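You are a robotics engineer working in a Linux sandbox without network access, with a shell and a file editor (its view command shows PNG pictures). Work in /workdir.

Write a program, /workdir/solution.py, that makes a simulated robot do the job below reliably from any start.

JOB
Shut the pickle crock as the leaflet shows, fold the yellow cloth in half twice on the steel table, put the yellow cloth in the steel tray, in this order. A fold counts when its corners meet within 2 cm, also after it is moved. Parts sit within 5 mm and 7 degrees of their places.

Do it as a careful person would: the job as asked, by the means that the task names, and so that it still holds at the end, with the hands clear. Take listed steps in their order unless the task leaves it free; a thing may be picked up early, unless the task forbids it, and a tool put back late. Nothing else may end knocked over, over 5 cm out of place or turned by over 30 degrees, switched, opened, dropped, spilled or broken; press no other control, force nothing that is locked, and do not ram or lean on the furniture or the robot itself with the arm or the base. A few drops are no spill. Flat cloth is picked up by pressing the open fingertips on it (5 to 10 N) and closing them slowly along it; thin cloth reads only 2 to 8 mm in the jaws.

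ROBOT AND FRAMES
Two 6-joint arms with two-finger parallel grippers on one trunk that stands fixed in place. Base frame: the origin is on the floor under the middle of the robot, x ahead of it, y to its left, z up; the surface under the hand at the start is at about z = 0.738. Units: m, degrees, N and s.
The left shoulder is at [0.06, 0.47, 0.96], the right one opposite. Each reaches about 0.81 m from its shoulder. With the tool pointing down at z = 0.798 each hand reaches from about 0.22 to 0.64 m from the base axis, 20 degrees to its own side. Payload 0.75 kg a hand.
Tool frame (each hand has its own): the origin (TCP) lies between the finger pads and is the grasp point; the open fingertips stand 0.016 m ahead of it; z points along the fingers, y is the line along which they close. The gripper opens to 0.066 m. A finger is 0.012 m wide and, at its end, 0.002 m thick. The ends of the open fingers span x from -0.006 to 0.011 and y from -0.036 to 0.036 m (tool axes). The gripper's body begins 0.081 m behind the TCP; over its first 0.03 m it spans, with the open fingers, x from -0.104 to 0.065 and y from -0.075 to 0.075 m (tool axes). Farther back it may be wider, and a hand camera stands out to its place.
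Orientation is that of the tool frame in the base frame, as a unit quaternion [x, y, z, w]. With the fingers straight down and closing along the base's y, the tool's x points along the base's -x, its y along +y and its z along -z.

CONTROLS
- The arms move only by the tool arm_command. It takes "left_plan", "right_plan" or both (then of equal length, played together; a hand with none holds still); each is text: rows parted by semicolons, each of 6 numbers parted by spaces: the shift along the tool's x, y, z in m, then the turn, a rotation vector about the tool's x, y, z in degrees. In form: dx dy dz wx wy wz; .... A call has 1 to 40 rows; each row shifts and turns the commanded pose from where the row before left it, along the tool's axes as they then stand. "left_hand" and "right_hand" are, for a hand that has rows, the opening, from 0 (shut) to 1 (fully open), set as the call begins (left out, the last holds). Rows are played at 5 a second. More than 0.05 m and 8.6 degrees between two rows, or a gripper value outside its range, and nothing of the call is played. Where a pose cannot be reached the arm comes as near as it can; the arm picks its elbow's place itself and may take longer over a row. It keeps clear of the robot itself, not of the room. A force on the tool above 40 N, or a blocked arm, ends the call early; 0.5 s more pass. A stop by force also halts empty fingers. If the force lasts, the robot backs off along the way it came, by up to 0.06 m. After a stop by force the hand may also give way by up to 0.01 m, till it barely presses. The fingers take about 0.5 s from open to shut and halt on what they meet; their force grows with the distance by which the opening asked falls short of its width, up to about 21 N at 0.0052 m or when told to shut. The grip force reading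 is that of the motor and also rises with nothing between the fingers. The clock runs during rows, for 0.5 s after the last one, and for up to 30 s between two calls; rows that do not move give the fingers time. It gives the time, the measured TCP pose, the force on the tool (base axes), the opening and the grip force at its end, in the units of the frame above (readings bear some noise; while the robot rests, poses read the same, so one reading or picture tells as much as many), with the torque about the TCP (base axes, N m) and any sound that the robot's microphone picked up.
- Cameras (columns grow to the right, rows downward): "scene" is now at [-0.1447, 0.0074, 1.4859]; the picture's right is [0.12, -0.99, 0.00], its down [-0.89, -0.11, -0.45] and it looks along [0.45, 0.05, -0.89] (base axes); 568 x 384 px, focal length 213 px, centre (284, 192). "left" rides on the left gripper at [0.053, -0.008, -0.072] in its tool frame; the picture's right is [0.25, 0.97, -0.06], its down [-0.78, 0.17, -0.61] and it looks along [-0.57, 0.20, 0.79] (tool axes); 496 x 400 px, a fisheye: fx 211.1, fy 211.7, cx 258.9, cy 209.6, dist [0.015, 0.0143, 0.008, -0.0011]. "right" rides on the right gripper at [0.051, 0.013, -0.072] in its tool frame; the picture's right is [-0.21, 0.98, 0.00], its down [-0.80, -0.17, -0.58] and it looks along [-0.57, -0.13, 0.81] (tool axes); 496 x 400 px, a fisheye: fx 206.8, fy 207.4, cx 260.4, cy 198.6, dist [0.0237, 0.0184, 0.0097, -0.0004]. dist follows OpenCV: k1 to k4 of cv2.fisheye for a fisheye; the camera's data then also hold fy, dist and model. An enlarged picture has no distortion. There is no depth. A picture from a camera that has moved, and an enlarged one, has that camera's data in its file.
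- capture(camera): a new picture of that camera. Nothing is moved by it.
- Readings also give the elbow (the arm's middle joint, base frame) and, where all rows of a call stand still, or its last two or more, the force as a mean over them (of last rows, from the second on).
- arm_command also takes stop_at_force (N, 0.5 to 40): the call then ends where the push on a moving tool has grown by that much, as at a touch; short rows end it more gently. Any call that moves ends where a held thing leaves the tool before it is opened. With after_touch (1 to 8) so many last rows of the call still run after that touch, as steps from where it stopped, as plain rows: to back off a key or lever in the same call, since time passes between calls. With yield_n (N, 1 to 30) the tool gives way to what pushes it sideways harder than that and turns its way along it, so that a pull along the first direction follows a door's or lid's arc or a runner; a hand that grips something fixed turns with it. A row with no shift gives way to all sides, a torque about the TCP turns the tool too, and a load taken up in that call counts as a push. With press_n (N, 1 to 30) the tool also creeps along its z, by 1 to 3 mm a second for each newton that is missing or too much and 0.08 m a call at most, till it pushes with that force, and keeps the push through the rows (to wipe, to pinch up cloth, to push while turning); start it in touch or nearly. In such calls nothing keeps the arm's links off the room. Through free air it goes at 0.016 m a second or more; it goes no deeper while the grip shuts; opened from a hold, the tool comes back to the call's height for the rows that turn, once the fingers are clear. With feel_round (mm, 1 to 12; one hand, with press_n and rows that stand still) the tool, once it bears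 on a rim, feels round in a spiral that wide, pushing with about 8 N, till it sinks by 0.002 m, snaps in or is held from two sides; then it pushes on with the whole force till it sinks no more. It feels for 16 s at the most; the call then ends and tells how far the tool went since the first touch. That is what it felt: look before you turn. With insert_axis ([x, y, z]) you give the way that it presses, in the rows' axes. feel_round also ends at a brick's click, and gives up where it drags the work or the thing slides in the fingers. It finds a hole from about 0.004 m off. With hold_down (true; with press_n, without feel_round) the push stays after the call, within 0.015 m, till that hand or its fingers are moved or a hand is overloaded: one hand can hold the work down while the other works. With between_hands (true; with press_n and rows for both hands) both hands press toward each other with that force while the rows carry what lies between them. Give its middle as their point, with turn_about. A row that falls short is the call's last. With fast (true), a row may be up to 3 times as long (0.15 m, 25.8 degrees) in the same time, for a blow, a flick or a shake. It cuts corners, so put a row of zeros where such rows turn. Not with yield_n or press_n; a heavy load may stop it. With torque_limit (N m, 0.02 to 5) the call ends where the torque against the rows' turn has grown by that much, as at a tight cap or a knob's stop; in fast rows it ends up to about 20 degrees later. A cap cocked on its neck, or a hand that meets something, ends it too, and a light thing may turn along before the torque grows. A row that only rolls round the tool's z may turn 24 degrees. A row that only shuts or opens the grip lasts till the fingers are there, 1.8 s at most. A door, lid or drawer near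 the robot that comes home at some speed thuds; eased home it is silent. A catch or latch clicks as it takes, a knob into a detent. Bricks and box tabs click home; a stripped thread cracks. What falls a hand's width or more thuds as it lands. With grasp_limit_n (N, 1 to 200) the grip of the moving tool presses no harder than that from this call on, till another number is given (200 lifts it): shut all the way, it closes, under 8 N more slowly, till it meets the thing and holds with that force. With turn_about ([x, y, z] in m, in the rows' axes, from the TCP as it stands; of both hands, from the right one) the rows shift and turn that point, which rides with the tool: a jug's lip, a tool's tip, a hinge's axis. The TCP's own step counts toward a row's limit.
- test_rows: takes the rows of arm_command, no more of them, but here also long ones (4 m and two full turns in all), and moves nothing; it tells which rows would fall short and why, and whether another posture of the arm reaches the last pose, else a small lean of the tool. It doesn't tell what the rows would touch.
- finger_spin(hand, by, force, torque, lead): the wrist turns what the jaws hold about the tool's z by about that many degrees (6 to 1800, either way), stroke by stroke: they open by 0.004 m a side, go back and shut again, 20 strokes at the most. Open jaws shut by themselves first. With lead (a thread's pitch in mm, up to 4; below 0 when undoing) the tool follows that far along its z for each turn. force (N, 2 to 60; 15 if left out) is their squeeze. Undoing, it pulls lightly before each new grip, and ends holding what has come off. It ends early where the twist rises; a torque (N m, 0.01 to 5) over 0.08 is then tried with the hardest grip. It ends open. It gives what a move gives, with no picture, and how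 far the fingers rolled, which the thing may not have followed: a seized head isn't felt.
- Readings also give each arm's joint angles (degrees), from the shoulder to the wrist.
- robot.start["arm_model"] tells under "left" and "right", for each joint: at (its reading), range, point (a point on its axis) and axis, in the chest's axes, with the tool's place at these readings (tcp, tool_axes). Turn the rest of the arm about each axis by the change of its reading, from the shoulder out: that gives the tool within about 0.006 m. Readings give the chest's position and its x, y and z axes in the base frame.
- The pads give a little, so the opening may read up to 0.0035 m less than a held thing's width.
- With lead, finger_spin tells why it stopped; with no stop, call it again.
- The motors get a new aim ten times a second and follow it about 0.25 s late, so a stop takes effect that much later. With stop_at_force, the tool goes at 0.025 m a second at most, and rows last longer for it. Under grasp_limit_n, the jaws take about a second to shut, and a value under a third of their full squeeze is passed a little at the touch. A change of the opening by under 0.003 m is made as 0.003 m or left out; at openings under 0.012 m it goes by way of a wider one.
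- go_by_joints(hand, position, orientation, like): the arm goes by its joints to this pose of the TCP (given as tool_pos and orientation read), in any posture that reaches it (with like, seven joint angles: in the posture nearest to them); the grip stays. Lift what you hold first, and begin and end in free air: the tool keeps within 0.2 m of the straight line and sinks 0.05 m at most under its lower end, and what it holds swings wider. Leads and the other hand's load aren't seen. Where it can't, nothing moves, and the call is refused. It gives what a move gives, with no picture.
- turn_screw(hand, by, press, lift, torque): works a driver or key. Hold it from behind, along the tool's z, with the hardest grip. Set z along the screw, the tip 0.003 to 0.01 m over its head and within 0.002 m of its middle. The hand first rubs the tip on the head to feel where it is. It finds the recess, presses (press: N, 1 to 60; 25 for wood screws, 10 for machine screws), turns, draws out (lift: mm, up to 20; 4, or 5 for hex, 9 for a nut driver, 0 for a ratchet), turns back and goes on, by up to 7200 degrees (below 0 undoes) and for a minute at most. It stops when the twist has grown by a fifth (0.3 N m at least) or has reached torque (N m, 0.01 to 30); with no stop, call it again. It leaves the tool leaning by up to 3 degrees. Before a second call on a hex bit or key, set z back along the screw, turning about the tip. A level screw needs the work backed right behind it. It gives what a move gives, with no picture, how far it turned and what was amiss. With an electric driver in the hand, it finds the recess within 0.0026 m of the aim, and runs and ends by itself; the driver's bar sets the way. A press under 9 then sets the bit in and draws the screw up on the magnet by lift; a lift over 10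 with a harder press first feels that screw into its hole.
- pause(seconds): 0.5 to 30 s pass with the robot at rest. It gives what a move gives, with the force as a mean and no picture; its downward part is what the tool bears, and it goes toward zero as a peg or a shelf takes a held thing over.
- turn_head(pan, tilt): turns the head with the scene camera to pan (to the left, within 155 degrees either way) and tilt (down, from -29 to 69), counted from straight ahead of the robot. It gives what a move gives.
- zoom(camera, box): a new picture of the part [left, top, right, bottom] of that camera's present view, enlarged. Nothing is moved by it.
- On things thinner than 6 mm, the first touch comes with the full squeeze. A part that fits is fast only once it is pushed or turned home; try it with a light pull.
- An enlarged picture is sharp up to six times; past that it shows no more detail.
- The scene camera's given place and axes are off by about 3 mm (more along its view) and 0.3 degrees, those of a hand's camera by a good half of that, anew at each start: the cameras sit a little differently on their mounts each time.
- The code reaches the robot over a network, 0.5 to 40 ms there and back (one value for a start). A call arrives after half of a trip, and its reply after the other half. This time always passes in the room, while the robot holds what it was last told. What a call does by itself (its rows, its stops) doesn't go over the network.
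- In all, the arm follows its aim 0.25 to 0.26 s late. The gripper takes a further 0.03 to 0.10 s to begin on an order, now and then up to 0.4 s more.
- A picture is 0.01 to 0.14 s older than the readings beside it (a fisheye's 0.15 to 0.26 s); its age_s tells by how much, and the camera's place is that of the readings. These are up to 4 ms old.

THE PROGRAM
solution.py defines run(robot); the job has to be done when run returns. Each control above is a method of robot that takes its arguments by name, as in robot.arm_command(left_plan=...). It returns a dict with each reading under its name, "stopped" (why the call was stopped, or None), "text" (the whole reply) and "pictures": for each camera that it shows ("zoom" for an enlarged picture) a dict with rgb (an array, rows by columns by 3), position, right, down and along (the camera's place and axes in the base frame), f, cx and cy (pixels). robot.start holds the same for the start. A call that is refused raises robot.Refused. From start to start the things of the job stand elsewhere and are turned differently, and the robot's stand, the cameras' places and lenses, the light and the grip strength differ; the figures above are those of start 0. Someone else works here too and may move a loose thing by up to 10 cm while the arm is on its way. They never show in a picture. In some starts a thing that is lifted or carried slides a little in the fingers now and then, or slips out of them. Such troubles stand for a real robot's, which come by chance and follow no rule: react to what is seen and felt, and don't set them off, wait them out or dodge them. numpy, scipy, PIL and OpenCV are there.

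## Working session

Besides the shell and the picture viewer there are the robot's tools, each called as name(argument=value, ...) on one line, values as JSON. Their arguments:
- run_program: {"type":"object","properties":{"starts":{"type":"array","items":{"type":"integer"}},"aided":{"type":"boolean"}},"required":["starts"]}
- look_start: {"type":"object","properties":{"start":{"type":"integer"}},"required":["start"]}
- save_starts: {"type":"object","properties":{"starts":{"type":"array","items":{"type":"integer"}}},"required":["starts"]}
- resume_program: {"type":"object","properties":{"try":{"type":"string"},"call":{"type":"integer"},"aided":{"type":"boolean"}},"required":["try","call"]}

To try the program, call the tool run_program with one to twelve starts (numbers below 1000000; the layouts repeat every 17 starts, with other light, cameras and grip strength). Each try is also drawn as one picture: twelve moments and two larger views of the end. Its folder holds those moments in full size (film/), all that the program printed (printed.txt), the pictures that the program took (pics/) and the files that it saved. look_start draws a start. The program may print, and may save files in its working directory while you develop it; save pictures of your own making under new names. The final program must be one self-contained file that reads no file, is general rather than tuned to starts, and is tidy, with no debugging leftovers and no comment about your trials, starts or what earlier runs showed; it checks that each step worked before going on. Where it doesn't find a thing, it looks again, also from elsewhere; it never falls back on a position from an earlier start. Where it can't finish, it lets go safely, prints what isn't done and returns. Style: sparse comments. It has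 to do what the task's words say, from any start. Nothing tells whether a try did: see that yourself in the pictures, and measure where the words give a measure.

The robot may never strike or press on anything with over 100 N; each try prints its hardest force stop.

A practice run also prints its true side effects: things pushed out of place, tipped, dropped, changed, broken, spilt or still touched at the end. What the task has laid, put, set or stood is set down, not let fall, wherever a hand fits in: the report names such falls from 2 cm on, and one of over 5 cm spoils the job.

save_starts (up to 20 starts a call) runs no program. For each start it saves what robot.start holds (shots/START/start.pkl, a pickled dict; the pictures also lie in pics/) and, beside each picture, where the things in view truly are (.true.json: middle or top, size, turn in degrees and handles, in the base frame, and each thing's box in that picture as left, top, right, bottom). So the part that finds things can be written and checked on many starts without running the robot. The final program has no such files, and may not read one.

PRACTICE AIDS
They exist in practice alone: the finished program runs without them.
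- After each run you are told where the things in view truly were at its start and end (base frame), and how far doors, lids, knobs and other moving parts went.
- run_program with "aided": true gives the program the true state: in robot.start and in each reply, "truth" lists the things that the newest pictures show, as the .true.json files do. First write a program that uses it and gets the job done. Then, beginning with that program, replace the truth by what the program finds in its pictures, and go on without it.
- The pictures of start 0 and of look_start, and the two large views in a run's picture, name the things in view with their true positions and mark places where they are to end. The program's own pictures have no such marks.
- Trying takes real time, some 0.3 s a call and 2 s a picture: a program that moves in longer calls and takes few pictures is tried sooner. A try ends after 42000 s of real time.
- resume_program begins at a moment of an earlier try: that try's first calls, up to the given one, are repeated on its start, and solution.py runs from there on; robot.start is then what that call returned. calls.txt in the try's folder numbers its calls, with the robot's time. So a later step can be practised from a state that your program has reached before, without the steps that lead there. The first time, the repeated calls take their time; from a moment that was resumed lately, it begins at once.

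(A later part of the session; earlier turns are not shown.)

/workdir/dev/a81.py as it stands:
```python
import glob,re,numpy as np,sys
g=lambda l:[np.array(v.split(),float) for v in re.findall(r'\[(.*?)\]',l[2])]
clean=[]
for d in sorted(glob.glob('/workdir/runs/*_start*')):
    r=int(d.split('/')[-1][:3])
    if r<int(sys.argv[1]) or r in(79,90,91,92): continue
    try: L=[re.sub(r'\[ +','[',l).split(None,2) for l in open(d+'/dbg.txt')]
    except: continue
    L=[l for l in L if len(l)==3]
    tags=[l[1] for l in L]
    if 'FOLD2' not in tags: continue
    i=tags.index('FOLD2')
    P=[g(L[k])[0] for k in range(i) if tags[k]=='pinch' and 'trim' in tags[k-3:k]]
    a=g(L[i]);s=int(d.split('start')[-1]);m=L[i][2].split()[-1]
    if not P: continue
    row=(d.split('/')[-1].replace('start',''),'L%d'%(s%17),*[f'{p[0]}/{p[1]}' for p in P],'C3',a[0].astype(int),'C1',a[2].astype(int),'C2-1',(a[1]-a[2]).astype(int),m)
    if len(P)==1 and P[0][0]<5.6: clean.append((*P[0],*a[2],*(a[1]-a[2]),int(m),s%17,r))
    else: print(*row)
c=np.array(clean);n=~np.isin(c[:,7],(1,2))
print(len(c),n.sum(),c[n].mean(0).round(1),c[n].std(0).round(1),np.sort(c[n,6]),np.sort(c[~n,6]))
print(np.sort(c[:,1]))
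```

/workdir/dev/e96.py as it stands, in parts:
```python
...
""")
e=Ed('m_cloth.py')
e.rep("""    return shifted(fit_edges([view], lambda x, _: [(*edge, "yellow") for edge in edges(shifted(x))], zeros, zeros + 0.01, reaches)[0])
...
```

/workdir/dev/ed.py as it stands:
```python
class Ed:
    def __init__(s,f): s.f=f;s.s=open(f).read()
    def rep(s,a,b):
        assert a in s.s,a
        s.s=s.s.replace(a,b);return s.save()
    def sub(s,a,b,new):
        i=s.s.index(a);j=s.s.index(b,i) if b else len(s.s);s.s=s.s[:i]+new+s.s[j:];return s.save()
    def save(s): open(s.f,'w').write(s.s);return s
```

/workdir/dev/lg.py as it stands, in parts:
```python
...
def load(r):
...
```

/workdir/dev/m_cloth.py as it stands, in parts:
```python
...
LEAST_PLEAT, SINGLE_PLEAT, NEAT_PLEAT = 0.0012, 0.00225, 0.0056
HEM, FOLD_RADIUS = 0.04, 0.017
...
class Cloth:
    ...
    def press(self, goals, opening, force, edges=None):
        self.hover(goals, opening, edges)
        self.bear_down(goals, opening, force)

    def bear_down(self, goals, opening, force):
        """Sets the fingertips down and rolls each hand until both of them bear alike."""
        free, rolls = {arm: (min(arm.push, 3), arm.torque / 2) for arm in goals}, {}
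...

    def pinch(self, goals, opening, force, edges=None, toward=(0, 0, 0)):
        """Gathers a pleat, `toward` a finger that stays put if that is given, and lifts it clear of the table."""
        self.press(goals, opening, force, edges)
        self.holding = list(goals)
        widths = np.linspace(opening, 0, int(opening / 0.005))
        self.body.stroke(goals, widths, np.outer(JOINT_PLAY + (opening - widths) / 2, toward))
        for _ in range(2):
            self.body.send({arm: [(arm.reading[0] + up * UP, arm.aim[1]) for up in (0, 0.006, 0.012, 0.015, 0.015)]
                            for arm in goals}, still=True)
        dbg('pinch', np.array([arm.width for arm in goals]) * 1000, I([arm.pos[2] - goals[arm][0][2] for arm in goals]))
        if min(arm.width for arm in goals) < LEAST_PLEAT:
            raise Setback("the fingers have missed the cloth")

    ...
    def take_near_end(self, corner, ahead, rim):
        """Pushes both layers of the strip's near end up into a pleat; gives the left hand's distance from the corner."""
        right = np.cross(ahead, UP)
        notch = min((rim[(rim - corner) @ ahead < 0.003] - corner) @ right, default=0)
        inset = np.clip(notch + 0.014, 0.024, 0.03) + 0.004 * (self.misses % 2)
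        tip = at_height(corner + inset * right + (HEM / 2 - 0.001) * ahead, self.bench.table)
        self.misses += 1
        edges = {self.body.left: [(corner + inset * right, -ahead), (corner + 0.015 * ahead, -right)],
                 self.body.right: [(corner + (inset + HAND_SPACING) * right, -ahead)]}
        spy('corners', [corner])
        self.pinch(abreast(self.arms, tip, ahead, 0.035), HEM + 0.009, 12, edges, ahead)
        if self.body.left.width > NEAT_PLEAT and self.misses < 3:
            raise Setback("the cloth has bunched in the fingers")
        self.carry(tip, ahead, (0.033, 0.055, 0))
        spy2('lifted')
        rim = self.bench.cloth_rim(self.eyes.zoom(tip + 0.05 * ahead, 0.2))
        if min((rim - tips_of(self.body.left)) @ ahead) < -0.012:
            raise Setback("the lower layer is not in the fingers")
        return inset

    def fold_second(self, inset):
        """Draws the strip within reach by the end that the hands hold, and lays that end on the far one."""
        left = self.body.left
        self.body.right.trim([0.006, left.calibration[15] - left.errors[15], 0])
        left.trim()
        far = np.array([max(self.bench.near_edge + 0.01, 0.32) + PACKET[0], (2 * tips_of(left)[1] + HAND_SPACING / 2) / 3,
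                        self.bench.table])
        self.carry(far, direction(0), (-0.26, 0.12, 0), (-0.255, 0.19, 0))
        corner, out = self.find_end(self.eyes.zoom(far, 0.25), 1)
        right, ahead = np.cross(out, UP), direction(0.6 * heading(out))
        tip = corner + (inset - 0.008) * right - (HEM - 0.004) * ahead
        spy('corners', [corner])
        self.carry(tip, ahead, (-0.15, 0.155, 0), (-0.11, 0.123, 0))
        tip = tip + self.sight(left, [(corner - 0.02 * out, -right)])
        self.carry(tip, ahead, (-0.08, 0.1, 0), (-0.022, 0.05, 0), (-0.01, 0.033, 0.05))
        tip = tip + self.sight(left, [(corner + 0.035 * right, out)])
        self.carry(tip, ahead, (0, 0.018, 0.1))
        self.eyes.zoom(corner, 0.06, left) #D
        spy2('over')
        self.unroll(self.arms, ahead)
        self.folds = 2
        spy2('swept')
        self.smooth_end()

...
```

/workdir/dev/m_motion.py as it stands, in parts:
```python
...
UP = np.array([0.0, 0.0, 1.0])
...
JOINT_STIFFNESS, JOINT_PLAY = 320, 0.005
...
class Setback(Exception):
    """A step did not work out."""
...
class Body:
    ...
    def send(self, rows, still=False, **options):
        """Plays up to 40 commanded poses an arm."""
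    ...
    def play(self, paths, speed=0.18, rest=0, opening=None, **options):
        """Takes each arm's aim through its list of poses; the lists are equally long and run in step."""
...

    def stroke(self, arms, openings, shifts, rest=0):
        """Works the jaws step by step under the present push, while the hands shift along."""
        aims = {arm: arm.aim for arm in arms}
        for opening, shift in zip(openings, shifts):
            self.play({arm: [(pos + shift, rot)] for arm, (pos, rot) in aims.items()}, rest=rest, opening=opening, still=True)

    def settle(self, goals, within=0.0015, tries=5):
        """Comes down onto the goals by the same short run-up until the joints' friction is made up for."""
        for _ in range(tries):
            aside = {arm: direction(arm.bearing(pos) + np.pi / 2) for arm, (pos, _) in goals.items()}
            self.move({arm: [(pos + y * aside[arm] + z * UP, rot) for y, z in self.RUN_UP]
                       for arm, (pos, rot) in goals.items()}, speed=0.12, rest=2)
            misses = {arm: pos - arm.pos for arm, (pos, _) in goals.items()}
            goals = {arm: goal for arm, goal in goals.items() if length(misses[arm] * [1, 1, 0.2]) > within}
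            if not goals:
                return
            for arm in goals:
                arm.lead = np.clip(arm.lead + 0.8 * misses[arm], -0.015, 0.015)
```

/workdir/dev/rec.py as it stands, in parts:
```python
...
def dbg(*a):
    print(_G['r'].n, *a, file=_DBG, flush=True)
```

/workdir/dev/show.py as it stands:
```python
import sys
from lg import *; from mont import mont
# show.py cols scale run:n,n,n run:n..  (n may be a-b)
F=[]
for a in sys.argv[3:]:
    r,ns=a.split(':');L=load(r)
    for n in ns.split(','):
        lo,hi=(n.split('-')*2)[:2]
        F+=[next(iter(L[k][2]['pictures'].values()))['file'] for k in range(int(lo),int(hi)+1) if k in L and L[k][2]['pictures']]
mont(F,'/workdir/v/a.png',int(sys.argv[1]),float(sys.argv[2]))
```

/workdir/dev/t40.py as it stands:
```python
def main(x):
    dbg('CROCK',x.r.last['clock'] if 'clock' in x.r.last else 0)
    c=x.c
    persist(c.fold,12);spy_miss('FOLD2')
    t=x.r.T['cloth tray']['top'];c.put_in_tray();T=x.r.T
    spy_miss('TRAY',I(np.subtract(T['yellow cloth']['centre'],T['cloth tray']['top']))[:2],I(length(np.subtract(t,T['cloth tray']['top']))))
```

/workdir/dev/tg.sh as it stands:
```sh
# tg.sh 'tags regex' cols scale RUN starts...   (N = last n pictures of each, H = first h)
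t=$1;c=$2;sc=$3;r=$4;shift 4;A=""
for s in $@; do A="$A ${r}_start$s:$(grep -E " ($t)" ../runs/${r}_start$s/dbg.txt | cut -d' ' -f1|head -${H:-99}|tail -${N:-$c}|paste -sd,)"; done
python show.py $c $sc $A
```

```bash
cd /workdir/dev; for d in $(ls ../runs | tail -3); do echo $d; grep -vE "seen|corners|press" ../runs/$d/dbg.txt | cut -c1-150; done
```

```text
103_start22
14 lifted sp 92 [-12  16   2] [-8 19 21] [12.2  6.8]
14 shut [ 2 -5] [-307   -8] [-303   -5] [ 5 23  4  1] 0.4 max 309 309 0.0122 0.0068 [-4.5  0.3 13.2]
19 lifted sp 94 [-15  16   2] [-14  20  28] [25.1  6.8]
19 open [ 2 -5] [-317   -6] [-316   -2] [ 5 29  3  1] 0.41 max 319 319 0.0251 0.0068 [ 2.3 -2.  11.9]
26 lifted sp 92 [-8 16  1] [-4 21 31] [7.6 6.8]
26 again [ 2 -5] [-302   -8] [-298   -2] [ 5 33  3  1] 0.4 max 304 304 0.0076 0.0068 [-2.9  1.5 14.3]
31 lifted sp 95 [-18  19   0] [-20  22  10] [35.7  6.8]
31 open [ 2 -5] [-320   -3] [-322    0] [ 5 11  1  1] 0.41 max 324 324 0.0357 0.0068 [ 6.  -3.4  7.7]
36 STOP stopped in row 1 (left hand): the held thing left the tool; the commanded pose is now the measured one
40 lifted sp 92 [-11  17   3] [-8 20 17] [11.8  6.1]
40 again [ 2 -5] [-304   -7] [-301   -3] [ 5 19  5  1] 0.4 max 306 306 0.0118 0.0061 [-4.3  3.5 14.6]
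45 lifted sp 95 [-16  21  -1] [-17  24   1] [47.1  6.1]
45 open [ 2 -5] [-317    0] [-318    3] [5 3 1 1] 0.41 max 320 320 0.0471 0.0061 [ 9.5 -3.5  7.6]
56 lifted sp 90 [-4 17 -1] [-6 20  1] [7.2 6.1]
56 again [ 2 -5] [-299   -8] [-301   -5] [5 3 1 1] 0.4 max 303 303 0.0072 0.0061 [-4.1  3.5 14.8]
60 lifted sp 99 [-3 17 -2] [-5 19 -1] [5.3 5.3]
70 over 3 T [-39 -18  19] [ 2 -4  1] [-42  -3  15] [-44   0  17]
78 swept 3 T [ -6 -19  57] [ 2 -4  1] [-22  -3  24] [ 6  2 12]
97 iron [ 2 -4] [-1  1] [7 3] [ 3  6 12  1] 0.26 max 9 12 2
114 FOLD2 [ 3 -5] [-1  1] [7 3] [3 5 7 1] 0.26 max 9 10
104_start26
11 STOP stopped in row 1 (right hand): the held thing left the tool; the commanded pose is now the measured one
14 lifted sp 92 [-3 15 -2] [-4 18 22] [10.5  3.1]
14 shut [12 -1] [-275  -28] [-276  -25] [ 3 25  1  1] 0.4 max 289 290 0.0105 0.0031 [-3.9  1.3 14.9]
19 lifted sp 94 [-9 11 -2] [-11  21  20] [25.1  3.1]
19 open [12 -1] [-285  -31] [-288  -21] [ 3 23  1  1] 0.41 max 301 301 0.0251 0.0031 [ 2.5 -3.3 11.2]
26 lifted sp 93 [-1 11 -2] [-4 18 24] [9.9 3.1]
26 again [12 -1] [-271  -31] [-275  -24] [ 3 27  1  1] 0.41 max 288 289 0.0099 0.0031 [-3.2  2.5 15.8]
31 lifted sp 94 [-4  9 -2] [-13  20  12] [36.   3.1]
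31 open [12 -1] [-281  -32] [-290  -22] [ 3 15  1  1] 0.41 max 303 303 0.036 0.0031 [ 5.5 -2.5  9.9]
37 STOP stopped in row 1 (left hand): the held thing left the tool; the commanded pose is now the measured one
40 lifted sp 93 [ 0  3 -3] [ 1 10  3] [4.3 3.1]
40 again [12 -1] [-268  -38] [-268  -31] [3 7 1 1] 0.41 max 282 282 0.0043 0.0031 [-3.4  3.6 16. ]
44 lifted sp 97 [ 0  3 -3] [ 1 10  3] [4.3 3.1]
54 over 5 T [-31 -24  22] [  6 -12   1] [-31 -21  20] [-31 -14  25]
62 swept 5 T [  2 -21  56] [  5 -12   1] [  4 -18  18] [17 -5 11]
81 iron [  6 -10] [11 -5] [18  1] [ 1  8 11  1] 0.27 max 18 19 2
99 FOLD2 [  5 -10] [13  0] [20  5] [1 6 7 1] 0.27 max 21 22
105_start21
14 lifted sp 98 [-11  12  -1] [-3 16 32] [3. 8.]
14 shut [ 3 -6] [-353    9] [-345   12] [ 2 34  1  1] 0.46 max 356 356 0.003 0.008 [-4.5  1.6 12.3]
18 lifted sp 106 [-10  13  -1] [-1 13 33] [3. 6.]
28 over 2 T [-32 -14  19] [ 4 -6  1] [-43  -1  17] [-38  -2  52]
36 swept 3 T [  2 -10  57] [ 4 -6  1] [-40  -1  26] [13 -2  4]
52 iron [ 4 -6] [1 4] [13  0] [2 4 7 1] 0.26 max 13 13 2
70 FOLD2 [ 2 -5] [2 7] [12  2] [2 2 7 1] 0.27 max 12 13
```

```bash
cd /workdir/dev; cat >> a81.py <<'EOF'
for m in (c[:,1]>7,c[:,1]<=7):
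    print(m.sum(),np.median(c[m],0).round(1),c[m].std(0).round(1))
print(c[c[:,1]>7][:,[1,2,3,4,5,6,7,8]].astype(int))
EOF
python a81.py 71 | tail -12; python - <<'EOF'
import pickle,numpy as np
D=pickle.load(open('/tmp/pin.pkl','rb'))
z=np.array([r['left']['tip'][-3:]-r['left']['tip'][-3] for r in D]);print(z.mean(0).round(1),z.std(0).round(1))
EOF
grep -h -A1 "corners" ../runs/0{89,93,95,96}_*/dbg.txt | grep -B1 seen | grep -v '^--' | paste - - | sed -E 's/[0-9]+ corners//; s/[0-9]+ seen//' | tr -s ' \t' ' ' | paste -sd'|'
```

```text
  6.2  8.4  9.   9.1  9.2  9.6  9.9  9.9 11.2 11.8]
9 [ 3.4  9.6  9.   5.  -7.  -3.  17.   5.  88. ] [0.5 1.  5.2 7.8 5.7 6.5 4.6 4.3 8.8]
43 [ 3.8  4.4  5.   5.  -9.  -1.  18.   7.  89. ] [0.8 0.8 6.9 6.4 4.3 7.2 7.7 4.7 7.7]
[[ 11  -4   5   0   8  26   1  71]
 [  8   9  10  -1  -6  14   9  71]
 [  9   4  11  -8   0  16   5  80]
 [  9   6 -15 -19  13  23   2  87]
 [  9   9  12  -5  -8  21  13  88]
 [  9  14  -1 -15  -4  17   5  88]
 [  9   7   1  -8  -3  10  11  89]
 [  9  12   3  -7  -3  15   0  96]
 [ 11  13   6  -7  -5  17   8  96]]
[[ 0.   0.   0. ]
 [-1.7  3.7  6.3]
 [-1.8  3.7 15. ]] [[0.  0.  0. ]
 [1.2 1.4 1.5]
 [1.7 2.  3.1]]
 [3 7] [ 0 -6] 1| [5 0] [ 0 -1] 1| [1 6] [ 1 -5] 1| [3 3] [ 0 -3] 1| [6 3] [ 0 -7] 1| [2 2] [ 0 -1] 1| [5 4] [0 0] 1| [4 3] [ 0 -2] 1| [4 6] [0 0] 1| [5 1] [ 0 -2] 1| [5 5] [ 0 -5] 1| [10 1] [ 0 -3] 1| [ 8 -3] [0 3] 1| [ 3 -7] [-1 8] 1| [6 1] [ 0 -1] 1| [9 2] [ 0 -3] 1| [3 2] [ 0 -2] 1| [ -2 -16] [-2 16] 1| [ -3 -16] [-2 23] 1| [16 1] [ 0 -1] 1| [1 6] [ 0 -2] 1| [5 3] [ 0 -6] 1| [2 3] [ 0 -3] 1| [5 7] [ 0 -7] 1| [6 8] [ 0 -7] 1| [ -2 -12] [-2 11] 1| [3 0] [ 0 -1] 1| [4 2] [ 0 -2] 1| [7 5] [ 0 -4] 1| [4 5] [ 0 -5] 1| [1 6] [ 0 -4] 1| [3 6] [ 0 -1] 1| [2 6] [ 0 -3] 1| [2 7] [0 0] 1| [0 4] [ 0 -2] 1| [3 0] [-4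 13] 1| [2 3] [0 0] 1| [3 5] [ 0 -4] 1| [ 9 -1] [ 0 -4] 1| [0 6] [ 1 -6] 1| [3 3] [ 0 -3] 1
```

```bash
cd /workdir/dev; cp m_cloth.py old/m_cloth_096.py; cat > e97.py <<'EOF'
from ed import Ed
Ed('m_motion.py').sub("    def stroke(","    def settle(",'''    def stroke(self, aims, openings, shifts, rest=0):
        """Works the jaws step by step, while the hands shift along from aims that press them down."""
        for opening, shift in zip(openings, shifts):
            self.play({arm: [(pos + shift, rot)] for arm, (pos, rot) in aims.items()}, rest=rest, opening=opening, still=True)

    def ease_up(self, arms):
        self.send({arm: [(arm.reading[0] + up * UP, arm.aim[1]) for up in (0, 0.006, 0.012, 0.015, 0.015)] for arm in arms},
                  still=True)

''')
e=Ed('m_cloth.py')
e.rep('''        self.bear_down(goals, opening, force)

''','''        self.bear_down(goals, opening, force)
        return {arm: arm.aim for arm in goals}

''')
e.sub("    def pinch(","        dbg('pinch'",'''    def pinch(self, goals, opening, force, edges=None, toward=(0, 0, 0), neat=()):
        """Gathers a pleat, `toward` a finger that stays put if that is given. The `neat` arms redo one that bunches."""
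        aims = self.press(goals, opening, force, edges)
        self.holding = list(goals)
        shutting, parting = np.linspace(opening, 0, int(opening / 0.005)), np.linspace(0, opening, 4)
        for again in range(5):
            if again:
                self.body.stroke(aims, parting, np.outer((opening - parting) / 2 - JOINT_PLAY * (parting > 0), toward), 2)
            self.body.stroke(aims, shutting, np.outer((opening - shutting) / 2 + JOINT_PLAY, toward))
            self.body.ease_up(aims)
            aims = {arm: aims[arm] for arm in aims if arm in neat and arm.width > NEAT_PLEAT}
            if not aims:
                break
            dbg('jam', round(neat[0].width * 1000, 1))
        self.body.ease_up(goals)
''')
e.rep('''HEM + 0.009, 12, edges, ahead)
        if self.body.left.width > NEAT_PLEAT and self.misses < 3:
            raise Setback("the cloth has bunched in the fingers")
''','''HEM + 0.009, 12, edges, ahead, [self.body.left])
''')
EOF
python e97.py; grep -n "stroke(" m_*.py; grep -n "def spread_jaws" -A6 m_cloth.py
```

```text
m_cloth.py:171:                self.body.stroke(aims, parting, np.outer((opening - parting) / 2 - JOINT_PLAY * (parting > 0), toward), 2)
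m_cloth.py:172:            self.body.stroke(aims, shutting, np.outer((opening - shutting) / 2 + JOINT_PLAY, toward))
m_cloth.py:235:        self.body.stroke(goals, np.linspace(0.016, FULL_OPENING, 5), np.outer(np.linspace(0.009, 0.036, 5), ahead), 1)
m_motion.py:238:    def stroke(self, aims, openings, shifts, rest=0):
232:    def spread_jaws(self, goals, ahead):
233-        """The rear finger of each hand pins the cloth while the front one strokes along it."""
234-        self.press(goals, 0.004, 6)
235-        self.body.stroke(goals, np.linspace(0.016, FULL_OPENING, 5), np.outer(np.linspace(0.009, 0.036, 5), ahead), 1)
236-        self.let_go(goals, FULL_OPENING)
237-
238-    def along_diagonal(self, corner, out, behind):
```

```bash
cd /workdir/dev; python - <<'EOF'
from ed import Ed
Ed('m_cloth.py').rep('''        self.press(goals, 0.004, 6)
        self.body.stroke(goals,''','''        aims = self.press(goals, 0.004, 6)
        self.body.stroke(aims,''').rep("(HEM - 0.004) * ahead","(HEM - 0.003) * ahead")
EOF
cat > d4 <<'EOF'
#!/usr/bin/env python
import sys,re,glob
for d in sorted(glob.glob(f'/workdir/runs/{sys.argv[1]}_*'),key=lambda d:int(d.split('start')[-1])):
    out=[];seen=0;s=int(d.split('start')[-1])
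    for l in open(d+'/dbg.txt'):
        n,tag,*r=re.sub(r'\[ +','[',l).replace(' ]',']').split();r=' '.join(r);k=re.findall(r'\[.*?\]',r)
        if tag=='CROCK': out=[];continue
        if tag in('trim','flap'): seen=1
        if tag=='pinch' and seen==1: out.append(k[0])
        if tag=='jam': out.append('J'+r)
        if tag=='flap': out.append('flap')
        if tag=='over' and 'true' not in r: out.append('T'+k[0]);seen=2
        if tag in('FOLD2','TRAY'): out.append(f'|{n} '+' '.join(k[:3])+' z'+k[3].split()[2]+' ='+r.split('max')[1].split()[1]);seen=0
        if tag=='SETBACK' or '<' in r: out.append('!'+r[-45:])
    print(s,'L%d'%(s%17),*out)
EOF
chmod +x d4; ./mk t40.py && echo ok
```

```text
ok
```

run_program(starts=[21,22,23,26,29,30,31,32,33,34,37,38], aided=true)

```text
start 21: the program ran to its end; ended at 345 s after 238 calls; force stops 0; side effects: none; picture: runs/106_start21/film.png
truly, at the start (base frame, m): wooden disc middle [0.449, 0.383, 0.765], turned -85.0 degrees; stone ring middle [0.465, 0.249, 0.753], turned 122.0 degrees; stone ring middle [0.652, 0.248, 0.751], turned 105.0 degrees; crock lid middle [0.379, 0.274, 0.765], turned -85.0 degrees; yellow cloth middle [0.555, -0.011, 0.737], its own corners [[0.394, 0.175, 0.737], [0.422, -0.221, 0.741], [0.719, -0.196, 0.737], [0.687, 0.2, 0.737]], 100% lying open; steel table top [0.664, 0.012, 0.736], turned -85.0 degrees; cloth tray top [0.581, -0.352, 0.74], turned -100.0 degrees; crock work board middle [0.478, 0.33, 0.74], turned -85.0 degrees; pickle crock middle [0.576, 0.382, 0.794], turned -85.0 degrees; steel tray middle [0.581, -0.352, 0.747], turned -100.0 degrees
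truly, at the end (base frame, m): wooden disc middle [0.449, 0.383, 0.765], turned -85.0 degrees; stone ring middle [0.465, 0.249, 0.753], turned 122.0 degrees; stone ring middle [0.652, 0.248, 0.751], turned 105.0 degrees; crock lid middle [0.379, 0.274, 0.765], turned -85.0 degrees; yellow cloth middle [0.589, -0.342, 0.747], its own corners [[0.675, -0.283, 0.743], [0.709, -0.294, 0.743], [0.679, -0.298, 0.75], [0.679, -0.28, 0.741]], 24% lying open; steel table top [0.664, 0.012, 0.736], turned -85.0 degrees; cloth tray top [0.581, -0.352, 0.74], turned -100.0 degrees; pickle crock middle [0.576, 0.382, 0.794], turned -85.0 degrees; crock work board middle [0.478, 0.33, 0.74], turned -85.0 degrees; steel tray middle [0.581, -0.352, 0.747], turned -100.0 degrees

start 22: the program ran to its end; ended at 401 s after 285 calls; force stops 0; side effects: none; picture: runs/106_start22/film.png
truly, at the start (base frame, m): wooden disc middle [0.353, 0.369, 0.775], turned -75.0 degrees; stone ring middle [0.469, 0.216, 0.763], turned -86.0 degrees; stone ring middle [0.568, 0.213, 0.763], turned -21.0 degrees; crock lid middle [0.326, 0.231, 0.775], turned -86.0 degrees; yellow cloth middle [0.465, -0.062, 0.747], its own corners [[0.312, 0.13, 0.747], [0.324, -0.267, 0.751], [0.622, -0.254, 0.747], [0.606, 0.143, 0.748]], 100% lying open; steel table top [0.605, -0.038, 0.746], turned -86.0 degrees; cloth tray top [0.458, -0.4, 0.75], turned -92.0 degrees; crock work board middle [0.426, 0.285, 0.75], turned -86.0 degrees; pickle crock middle [0.526, 0.334, 0.804], turned -86.0 degrees
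truly, at the end (base frame, m): wooden disc middle [0.353, 0.369, 0.775], turned -75.0 degrees; stone ring middle [0.469, 0.216, 0.763], turned -86.0 degrees; stone ring middle [0.568, 0.213, 0.763], turned -21.0 degrees; crock lid middle [0.326, 0.231, 0.775], turned -86.0 degrees; yellow cloth middle [0.466, -0.406, 0.756], its own corners [[0.554, -0.327, 0.752], [0.55, -0.329, 0.758], [0.544, -0.334, 0.759], [0.556, -0.33, 0.751]], 23% lying open; steel table top [0.605, -0.038, 0.746], turned -86.0 degrees; cloth tray top [0.458, -0.4, 0.75], turned -92.0 degrees; steel tray middle [0.458, -0.4, 0.757], turned -92.0 degrees; pickle crock middle [0.526, 0.334, 0.804], turned -86.0 degrees; crock work board middle [0.426, 0.285, 0.75], turned -86.0 degrees

start 23: the program ran to its end; ended at 330 s after 229 calls; force stops 0; side effects: none; picture: runs/106_start23/film.png
truly, at the start (base frame, m): wooden disc middle [0.354, 0.387, 0.771], turned -78.0 degrees; stone ring middle [0.524, 0.215, 0.76], turned -93.0 degrees; stone ring middle [0.597, 0.224, 0.76], turned -164.0 degrees; crock lid middle [0.369, 0.231, 0.772], turned -84.0 degrees; yellow cloth middle [0.543, -0.055, 0.744], its own corners [[0.38, 0.129, 0.744], [0.412, -0.267, 0.748], [0.709, -0.239, 0.744], [0.676, 0.15, 0.744]], 100% lying open; steel table top [0.655, -0.031, 0.743], turned -84.0 degrees; cloth tray top [0.577, -0.367, 0.747], turned -89.0 degrees; crock work board middle [0.468, 0.287, 0.747], turned -84.0 degrees
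truly, at the end (base frame, m): wooden disc middle [0.354, 0.387, 0.771], turned -78.0 degrees; stone ring middle [0.524, 0.215, 0.76], turned -93.0 degrees; stone ring middle [0.597, 0.224, 0.76], turned -164.0 degrees; crock lid middle [0.369, 0.231, 0.772], turned -84.0 degrees; yellow cloth middle [0.561, -0.375, 0.755], its own corners [[0.652, -0.302, 0.751], [0.642, -0.285, 0.761], [0.641, -0.292, 0.765], [0.643, -0.298, 0.748]], 26% lying open; steel table top [0.655, -0.031, 0.743], turned -84.0 degrees; cloth tray top [0.577, -0.367, 0.747], turned -89.0 degrees; pickle crock middle [0.566, 0.339, 0.801], turned -84.0 degrees; steel tray middle [0.577, -0.367, 0.754], turned -89.0 degrees; crock work board middle [0.468, 0.287, 0.747], turned -84.0 degrees

start 26: the program ran to its end; ended at 351 s after 249 calls; force stops 0; side effects: none; picture: runs/106_start26/film.png
truly, at the start (base frame, m): wooden disc middle [0.426, 0.297, 0.767], turned -110.0 degrees; stone ring middle [0.441, 0.129, 0.755], turned -9.0 degrees; stone ring middle [0.627, 0.124, 0.751], turned 57.0 degrees; crock lid middle [0.338, 0.17, 0.767], turned -95.0 degrees; yellow cloth middle [0.425, -0.126, 0.739], its own corners [[0.296, 0.083, 0.739], [0.258, -0.312, 0.743], [0.555, -0.337, 0.739], [0.59, 0.059, 0.74]], 100% lying open; steel table top [0.569, -0.141, 0.738], turned -95.0 degrees; cloth tray top [0.423, -0.456, 0.742], turned -94.0 degrees; crock work board middle [0.446, 0.207, 0.742], turned -95.0 degrees; pickle crock middle [0.552, 0.239, 0.796], turned -95.0 degrees; steel tray middle [0.423, -0.456, 0.749], turned -94.0 degrees
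truly, at the end (base frame, m): wooden disc middle [0.426, 0.297, 0.767], turned -110.0 degrees; stone ring middle [0.441, 0.129, 0.755], turned -9.0 degrees; stone ring middle [0.627, 0.124, 0.751], turned 57.0 degrees; crock lid middle [0.338, 0.17, 0.767], turned -95.0 degrees; yellow cloth middle [0.429, -0.465, 0.747], its own corners [[0.52, -0.396, 0.745], [0.527, -0.396, 0.751], [0.522, -0.398, 0.752], [0.52, -0.397, 0.743]], 24% lying open; steel table top [0.569, -0.141, 0.738], turned -95.0 degrees; cloth tray top [0.423, -0.456, 0.742], turned -94.0 degrees; steel tray middle [0.423, -0.456, 0.749], turned -94.0 degrees

start 29: the program ran to its end; ended at 338 s after 233 calls; force stops 0; side effects: none; picture: runs/106_start29/film.png
truly, at the start (base frame, m): wooden disc middle [0.475, 0.447, 0.778], turned -96.0 degrees; stone ring middle [0.501, 0.3, 0.766], turned -44.0 degrees; stone ring middle [0.732, 0.301, 0.758], turned 173.0 degrees; crock lid middle [0.385, 0.355, 0.778], turned -96.0 degrees; yellow cloth middle [0.446, 0.055, 0.75], its own corners [[0.313, 0.261, 0.75], [0.285, -0.135, 0.754], [0.582, -0.153, 0.75], [0.607, 0.244, 0.751]], 100% lying open; steel table top [0.61, 0.04, 0.75], turned -96.0 degrees; cloth tray top [0.449, -0.284, 0.754], turned -106.0 degrees; steel tray middle [0.449, -0.284, 0.761], turned -106.0 degrees; crock work board middle [0.493, 0.39, 0.754], turned -96.0 degrees
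truly, at the end (base frame, m): wooden disc middle [0.475, 0.447, 0.778], turned -96.0 degrees; stone ring middle [0.501, 0.3, 0.766], turned -44.0 degrees; stone ring middle [0.732, 0.301, 0.758], turned 173.0 degrees; crock lid middle [0.385, 0.355, 0.778], turned -96.0 degrees; yellow cloth middle [0.454, -0.289, 0.759], its own corners [[0.558, -0.244, 0.756], [0.56, -0.242, 0.762], [0.549, -0.234, 0.77], [0.559, -0.244, 0.754]], 25% lying open; steel table top [0.61, 0.04, 0.75], turned -96.0 degrees; cloth tray top [0.449, -0.284, 0.754], turned -106.0 degrees; crock work board middle [0.493, 0.39, 0.754], turned -96.0 degrees; pickle crock middle [0.6, 0.421, 0.807], turned -96.0 degrees; steel tray middle [0.449, -0.284, 0.761], turned -106.0 degrees

start 30: the program ran to its end; ended at 371 s after 251 calls; force stops 0; side effects: none; picture: runs/106_start30/film.png
truly, at the start (base frame, m): wooden disc middle [0.327, 0.364, 0.776], turned 174.0 degrees; stone ring middle [0.47, 0.175, 0.764], turned 171.0 degrees; stone ring middle [0.6, 0.15, 0.756], turned -88.0 degrees; crock lid middle [0.292, 0.224, 0.776], turned -88.0 degrees; yellow cloth middle [0.404, -0.069, 0.748], its own corners [[0.25, 0.122, 0.748], [0.263, -0.275, 0.752], [0.561, -0.261, 0.748], [0.544, 0.136, 0.748]], 100% lying open; steel table top [0.562, -0.053, 0.747], turned -88.0 degrees; cloth tray top [0.453, -0.405, 0.751], turned -96.0 degrees; pickle crock middle [0.495, 0.322, 0.805], turned -88.0 degrees; crock work board middle [0.394, 0.275, 0.751], turned -88.0 degrees; steel tray middle [0.453, -0.405, 0.758], turned -96.0 degrees
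truly, at the end (base frame, m): wooden disc middle [0.327, 0.364, 0.776], turned 174.0 degrees; stone ring middle [0.47, 0.175, 0.764], turned 171.0 degrees; stone ring middle [0.6, 0.15, 0.756], turned -88.0 degrees; crock lid middle [0.292, 0.224, 0.776], turned -88.0 degrees; yellow cloth middle [0.46, -0.414, 0.758], its own corners [[0.552, -0.342, 0.754], [0.558, -0.344, 0.764], [0.546, -0.349, 0.761], [0.554, -0.345, 0.752]], 25% lying open; steel table top [0.562, -0.053, 0.747], turned -88.0 degrees; cloth tray top [0.453, -0.405, 0.751], turned -96.0 degrees; steel tray middle [0.453, -0.405, 0.758], turned -96.0 degrees; pickle crock middle [0.495, 0.322, 0.805], turned -88.0 degrees; crock work board middle [0.394, 0.275, 0.751], turned -88.0 degrees

start 31: the program ran to its end; ended at 347 s after 232 calls; force stops 0; side effects: none; picture: runs/106_start31/film.png
truly, at the start (base frame, m): wooden disc middle [0.376, 0.424, 0.762], turned -57.0 degrees; stone ring middle [0.636, 0.227, 0.742], turned 176.0 degrees; stone ring middle [0.467, 0.24, 0.75], turned 176.0 degrees; crock lid middle [0.315, 0.282, 0.762], turned -93.0 degrees; yellow cloth middle [0.383, -0.01, 0.734], its own corners [[0.251, 0.197, 0.734], [0.22, -0.198, 0.738], [0.517, -0.218, 0.734], [0.545, 0.178, 0.735]], 100% lying open; steel table top [0.558, -0.02, 0.734], turned -93.0 degrees; cloth tray top [0.372, -0.345, 0.737], turned -84.0 degrees; pickle crock middle [0.527, 0.359, 0.791], turned -93.0 degrees; crock work board middle [0.422, 0.323, 0.737], turned -93.0 degrees; steel tray middle [0.372, -0.345, 0.744], turned -84.0 degrees; pickle crock leaflet middle [0.743, -0.065, 0.866], turned -84.0 degrees
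truly, at the end (base frame, m): wooden disc middle [0.376, 0.424, 0.762], turned -57.0 degrees; stone ring middle [0.636, 0.227, 0.742], turned 176.0 degrees; stone ring middle [0.467, 0.24, 0.75], turned 176.0 degrees; crock lid middle [0.315, 0.282, 0.762], turned -93.0 degrees; yellow cloth middle [0.363, -0.348, 0.744], its own corners [[0.438, -0.259, 0.739], [0.447, -0.263, 0.743], [0.44, -0.275, 0.749], [0.441, -0.261, 0.738]], 23% lying open; steel table top [0.558, -0.02, 0.734], turned -93.0 degrees; cloth tray top [0.372, -0.345, 0.737], turned -84.0 degrees; steel tray middle [0.372, -0.345, 0.744], turned -84.0 degrees; pickle crock middle [0.527, 0.359, 0.791], turned -93.0 degrees; crock work board middle [0.422, 0.323, 0.737], turned -93.0 degrees

start 32: the program ran to its end; ended at 328 s after 226 calls; force stops 0; side effects: none; picture: runs/106_start32/film.png
truly, at the start (base frame, m): wooden disc middle [0.378, 0.405, 0.765], turned -88.0 degrees; stone ring middle [0.437, 0.264, 0.753], turned -109.0 degrees; stone ring middle [0.518, 0.269, 0.753], turned -73.0 degrees; crock lid middle [0.302, 0.3, 0.765], turned -88.0 degrees; yellow cloth middle [0.397, 0.006, 0.737], its own corners [[0.24, 0.195, 0.737], [0.259, -0.201, 0.741], [0.556, -0.184, 0.737], [0.535, 0.213, 0.738]], 100% lying open; steel table top [0.572, 0.021, 0.736], turned -88.0 degrees; cloth tray top [0.423, -0.313, 0.74], turned -85.0 degrees; pickle crock middle [0.506, 0.396, 0.794], turned -88.0 degrees; crock work board middle [0.404, 0.35, 0.74], turned -88.0 degrees; steel tray middle [0.423, -0.313, 0.747], turned -85.0 degrees
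truly, at the end (base frame, m): wooden disc middle [0.378, 0.405, 0.765], turned -88.0 degrees; stone ring middle [0.437, 0.264, 0.753], turned -109.0 degrees; stone ring middle [0.518, 0.269, 0.753], turned -73.0 degrees; crock lid middle [0.302, 0.3, 0.765], turned -88.0 degrees; yellow cloth middle [0.434, -0.319, 0.747], its own corners [[0.517, -0.24, 0.743], [0.522, -0.239, 0.751], [0.515, -0.239, 0.75], [0.519, -0.242, 0.741]], 25% lying open; steel table top [0.572, 0.021, 0.736], turned -88.0 degrees; cloth tray top [0.423, -0.313, 0.74], turned -85.0 degrees; pickle crock middle [0.506, 0.396, 0.794], turned -88.0 degrees; crock work board middle [0.404, 0.35, 0.74], turned -88.0 degrees; steel tray middle [0.423, -0.313, 0.747], turned -85.0 degrees

start 33: the program ran to its end; ended at 330 s after 222 calls; force stops 0; side effects: none; picture: runs/106_start33/film.png
truly, at the start (base frame, m): wooden disc middle [0.464, 0.429, 0.771], turned -78.0 degrees; stone ring middle [0.56, 0.26, 0.759], turned -91.0 degrees; stone ring middle [0.733, 0.344, 0.751], turned -164.0 degrees; crock lid middle [0.418, 0.288, 0.771], turned -91.0 degrees; yellow cloth middle [0.513, -0.01, 0.743], its own corners [[0.376, 0.194, 0.743], [0.355, -0.202, 0.747], [0.653, -0.215, 0.743], [0.67, 0.183, 0.744]], 100% lying open; steel table top [0.671, -0.006, 0.743], turned -91.0 degrees; cloth tray top [0.503, -0.324, 0.747], turned -89.0 degrees; crock work board middle [0.523, 0.333, 0.747], turned -91.0 degrees; steel tray middle [0.503, -0.324, 0.754], turned -89.0 degrees; pickle crock middle [0.627, 0.372, 0.8], turned -91.0 degrees
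truly, at the end (base frame, m): wooden disc middle [0.464, 0.429, 0.771], turned -78.0 degrees; stone ring middle [0.56, 0.26, 0.759], turned -91.0 degrees; stone ring middle [0.733, 0.344, 0.751], turned -164.0 degrees; crock lid middle [0.418, 0.288, 0.771], turned -91.0 degrees; yellow cloth middle [0.506, -0.334, 0.753], its own corners [[0.593, -0.26, 0.749], [0.605, -0.26, 0.756], [0.599, -0.275, 0.759], [0.594, -0.261, 0.747]], 24% lying open; steel table top [0.671, -0.006, 0.743], turned -91.0 degrees; cloth tray top [0.503, -0.324, 0.747], turned -89.0 degrees; steel tray middle [0.503, -0.324, 0.754], turned -89.0 degrees; crock work board middle [0.523, 0.333, 0.747], turned -91.0 degrees; pickle crock middle [0.627, 0.372, 0.8], turned -91.0 degrees

start 34: the program ran to its end; ended at 341 s after 233 calls; force stops 0; side effects: none; picture: runs/106_start34/film.png
truly, at the start (base frame, m): wooden disc middle [0.398, 0.345, 0.767], turned -89.0 degrees; stone ring middle [0.528, 0.217, 0.755], turned -78.0 degrees; stone ring middle [0.599, 0.233, 0.752], turned -84.0 degrees; crock lid middle [0.32, 0.242, 0.767], turned -89.0 degrees; yellow cloth middle [0.428, -0.04, 0.739], its own corners [[0.29, 0.163, 0.739], [0.27, -0.233, 0.743], [0.568, -0.244, 0.739], [0.584, 0.153, 0.739]], 100% lying open; steel table top [0.585, -0.041, 0.738], turned -89.0 degrees; cloth tray top [0.464, -0.397, 0.742], turned -103.0 degrees; pickle crock middle [0.525, 0.335, 0.796], turned -89.0 degrees; crock work board middle [0.423, 0.291, 0.742], turned -89.0 degrees; steel tray middle [0.464, -0.397, 0.749], turned -103.0 degrees
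truly, at the end (base frame, m): wooden disc middle [0.398, 0.345, 0.767], turned -89.0 degrees; stone ring middle [0.528, 0.217, 0.755], turned -78.0 degrees; stone ring middle [0.599, 0.233, 0.752], turned -84.0 degrees; crock lid middle [0.32, 0.242, 0.767], turned -89.0 degrees; yellow cloth middle [0.446, -0.395, 0.749], its own corners [[0.557, -0.354, 0.745], [0.556, -0.351, 0.756], [0.55, -0.358, 0.76], [0.557, -0.356, 0.743]], 25% lying open; steel table top [0.585, -0.041, 0.738], turned -89.0 degrees; cloth tray top [0.464, -0.397, 0.742], turned -103.0 degrees; steel tray middle [0.464, -0.397, 0.749], turned -103.0 degrees; pickle crock middle [0.525, 0.335, 0.796], turned -89.0 degrees; crock work board middle [0.423, 0.291, 0.742], turned -89.0 degrees

start 37: the program ran to its end; ended at 356 s after 242 calls; force stops 0; side effects: none; picture: runs/106_start37/film.png
truly, at the start (base frame, m): wooden disc middle [0.399, 0.475, 0.763], turned 176.0 degrees; stone ring middle [0.506, 0.306, 0.751], turned -91.0 degrees; stone ring middle [0.57, 0.29, 0.751], turned -165.0 degrees; crock lid middle [0.355, 0.323, 0.763], turned -85.0 degrees; yellow cloth middle [0.515, 0.042, 0.735], its own corners [[0.351, 0.224, 0.735], [0.387, -0.171, 0.739], [0.683, -0.141, 0.735], [0.644, 0.254, 0.736]], 100% lying open; steel table top [0.637, 0.058, 0.735], turned -85.0 degrees; cloth tray top [0.548, -0.275, 0.739], turned -81.0 degrees; pickle crock middle [0.553, 0.429, 0.792], turned -85.0 degrees; crock work board middle [0.454, 0.379, 0.739], turned -85.0 degrees; steel tray middle [0.548, -0.275, 0.746], turned -81.0 degrees
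truly, at the end (base frame, m): wooden disc middle [0.399, 0.475, 0.763], turned 176.0 degrees; stone ring middle [0.506, 0.306, 0.751], turned -91.0 degrees; stone ring middle [0.57, 0.29, 0.751], turned -165.0 degrees; crock lid middle [0.355, 0.323, 0.763], turned -85.0 degrees; yellow cloth middle [0.557, -0.289, 0.745], its own corners [[0.637, -0.208, 0.741], [0.643, -0.208, 0.742], [0.636, -0.206, 0.751], [0.637, -0.209, 0.739]], 24% lying open; steel table top [0.637, 0.058, 0.735], turned -85.0 degrees; cloth tray top [0.548, -0.275, 0.739], turned -81.0 degrees; pickle crock middle [0.553, 0.429, 0.792], turned -85.0 degrees; crock work board middle [0.454, 0.379, 0.739], turned -85.0 degrees

start 38: the program ran to its end; ended at 342 s after 233 calls; force stops 0; side effects: none; picture: runs/106_start38/film.png
truly, at the start (base frame, m): wooden disc middle [0.449, 0.383, 0.765], turned -85.0 degrees; stone ring middle [0.465, 0.249, 0.753], turned 122.0 degrees; stone ring middle [0.652, 0.248, 0.751], turned 105.0 degrees; crock lid middle [0.379, 0.274, 0.765], turned -85.0 degrees; yellow cloth middle [0.555, -0.011, 0.737], its own corners [[0.394, 0.175, 0.737], [0.422, -0.221, 0.741], [0.719, -0.196, 0.737], [0.687, 0.2, 0.737]], 100% lying open; steel table top [0.664, 0.012, 0.736], turned -85.0 degrees; cloth tray top [0.581, -0.352, 0.74], turned -100.0 degrees; crock work board middle [0.478, 0.33, 0.74], turned -85.0 degrees; pickle crock middle [0.576, 0.382, 0.794], turned -85.0 degrees
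truly, at the end (base frame, m): wooden disc middle [0.449, 0.383, 0.765], turned -85.0 degrees; stone ring middle [0.465, 0.249, 0.753], turned 122.0 degrees; stone ring middle [0.652, 0.248, 0.751], turned 105.0 degrees; crock lid middle [0.379, 0.274, 0.765], turned -85.0 degrees; yellow cloth middle [0.564, -0.354, 0.747], its own corners [[0.663, -0.295, 0.743], [0.669, -0.294, 0.751], [0.658, -0.296, 0.75], [0.664, -0.296, 0.741]], 25% lying open; steel table top [0.664, 0.012, 0.736], turned -85.0 degrees; cloth tray top [0.581, -0.352, 0.74], turned -100.0 degrees; pickle crock middle [0.576, 0.382, 0.794], turned -85.0 degrees; crock work board middle [0.478, 0.33, 0.74], turned -85.0 degrees; steel tray middle [0.581, -0.352, 0.747], turned -100.0 degrees
```

```bash
cd /workdir/dev; ./d4 106
```

```text
21 L4 J11.7 [4.4 4.4] T[-31 -17 21] |175 [2 -1] [11 -11] [37 -2] z9 =37 [3.9] |238 [4 3] [4 -15] [34 -11] z14 =36
22 L5 J12.2 J6.5 J6.1 J6.8 [4.6 6.1] T[-41 -23 16] |223 [2 -9] [-6 -7] [-1 -3] z9 =12 [4.6] |285 [2 -3] [-10 -7] [-4 -2] z13 =15
23 L6 [4.6 11.] T[-43 -12 20] |168 [2 -12] [-9 8] [-9 15] z15 =31 [6.5] |229 [-9 4] [-11 10] [-10 17] z22 =22
26 L9 J10.2 J6.8 [4.3 3.4] T[-38 -26 20] |194 [1 -4] [6 -5] [8 3] z10 =13 [4.3] |249 [0 -1] [2 -2] [7 0] z14 =11
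29 L12 [3.2 6.4] T[-40 -13 19] |167 [1 -2] [-16 12] [-1 8] z15 =27 [3.6] |233 [1 0] [-9 10] [2 2] z20 =21
30 L13 [3.4 4.2] T[-44 -21 17] |167 [3 -7] [-3 0] [7 2] z9 =13 [7.3] |251 [2 -3] [-6 -7] [6 -2] z14 =13
31 L14 [3.1 3.2] T[-40 -28 17] |177 [2 -5] [-1 -11] [6 -2] z11 =14 [10.4] |232 [3 -2] [2 -16] [9 -4] z16 =19
32 L15 [3.2 9.3] T[-36 -21 18] |160 [2 -4] [-2 0] [5 4] z11 =12 [4.5] |226 [2 -2] [-2 1] [5 1] z14 =11
33 L16 [3. 4.] T[-35 -20 21] |163 [3 -4] [9 -11] [14 2] z11 =17 [4.3] |222 [1 -1] [6 -15] [12 0] z16 =19
34 L0 [4.4 4.] T[-45 -19 19] |167 [2 -5] [-2 -4] [3 2] z17 =17 [6.6] |233 [0 -2] [-7 -4] [-1 3] z22 =18
37 L3 [3.2 4.6] T[-43 -22 19] |175 [1 -3] [0 0] [6 3] z12 =12 [6.3] |242 [0 -1] [-1 2] [6 0] z16 =12
38 L4 [2.2 4.4] T[-37 -19 18] |166 [4 -8] [-8 8] [5 8] z8 =21 [5.6] |233 [1 -1] [-5 -1] [6 1] z14 =11
```

```bash
cd /workdir/dev; ./d3 106 21 23 29 | cut -c1-330; sh tg.sh 'lifted|seen|over|swept|iron|FOLD2' 7 0.45 106 21 23 29
```

```text
== 21 strip [2 -2 1] [-390 7 1] [-388 11 4] c [-1 5] trim [-6 0] [0 0] jam 11.7 pinch [4.4 4.4] [16 13] lifted [0 3 1] [1 9 2] c [10 -18] seen [-5 21] 1 seen [-2 0] 1 
  129 over [-31 -17 21] swept [-13 -16 20] [-10 -10 25] iron [2 -1] [11 -11] [37 0] [2 6 8 1] 0.27 max 37 37 1 
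  175 FOLD2 [2 -1] [11 -11] [37 -2] [2 7 9 1] 0.27 max 37 37 out 194 0.66 trim [0 1] pinch [3.9] [6] out -20 0.68 
  238 TRAY [4 3] [4 -15] [34 -11] [7 7 14 5] 0.24 max 36 36 [8 10] 0
== 23 strip [-1 -15 2] [-390 4 1] [-389 11 8] c [-1 8] trim [-5 2] [1 0] pinch [4.6 11.] [18 13] lifted [-1 12 -2] [-9 15 4] c [1 5] seen [-2 8] 1 seen [3 1] 1 
  124 over [-43 -12 20] swept [-21 7 22] [-13 15 23] iron [1 -13] [-11 6] [-9 15] [2 13 16 2] 0.27 max 30 32 1 
  168 FOLD2 [2 -12] [-9 8] [-9 15] [2 11 15 2] 0.27 max 29 31 trim [0 3] pinch [6.5] [10] out -3 0.59 
  229 TRAY [-9 4] [-11 10] [-10 17] [8 18 22 5] 0.26 max 20 22 [-16 -8] 0
== 29 strip [2 -3 0] [-392 -2 0] [-393 1 6] c [1 7] trim [-7 4] [0 0] pinch [3.2 6.4] [17 12] lifted [-3 11 2] [-10 12 8] c [3 7] seen [0 -3] 1 seen [3 0] 1 
  122 over [-40 -13 19] swept [-55 4 10] [-8 9 17] iron [2 -2] [-33 5] [-2 8] [2 12 23 0] 0.27 max 36 42 2 
  167 FOLD2 [1 -2] [-16 12] [-1 8] [2 8 15 0] 0.27 max 22 27 out 192 0.51 trim [-1 -2] pinch [3.6] [10] out -15 0.48 
  233 TRAY [1 0] [-9 10] [2 2] [6 12 20 4] 0.25 max 14 21 [5 -5] 0
```

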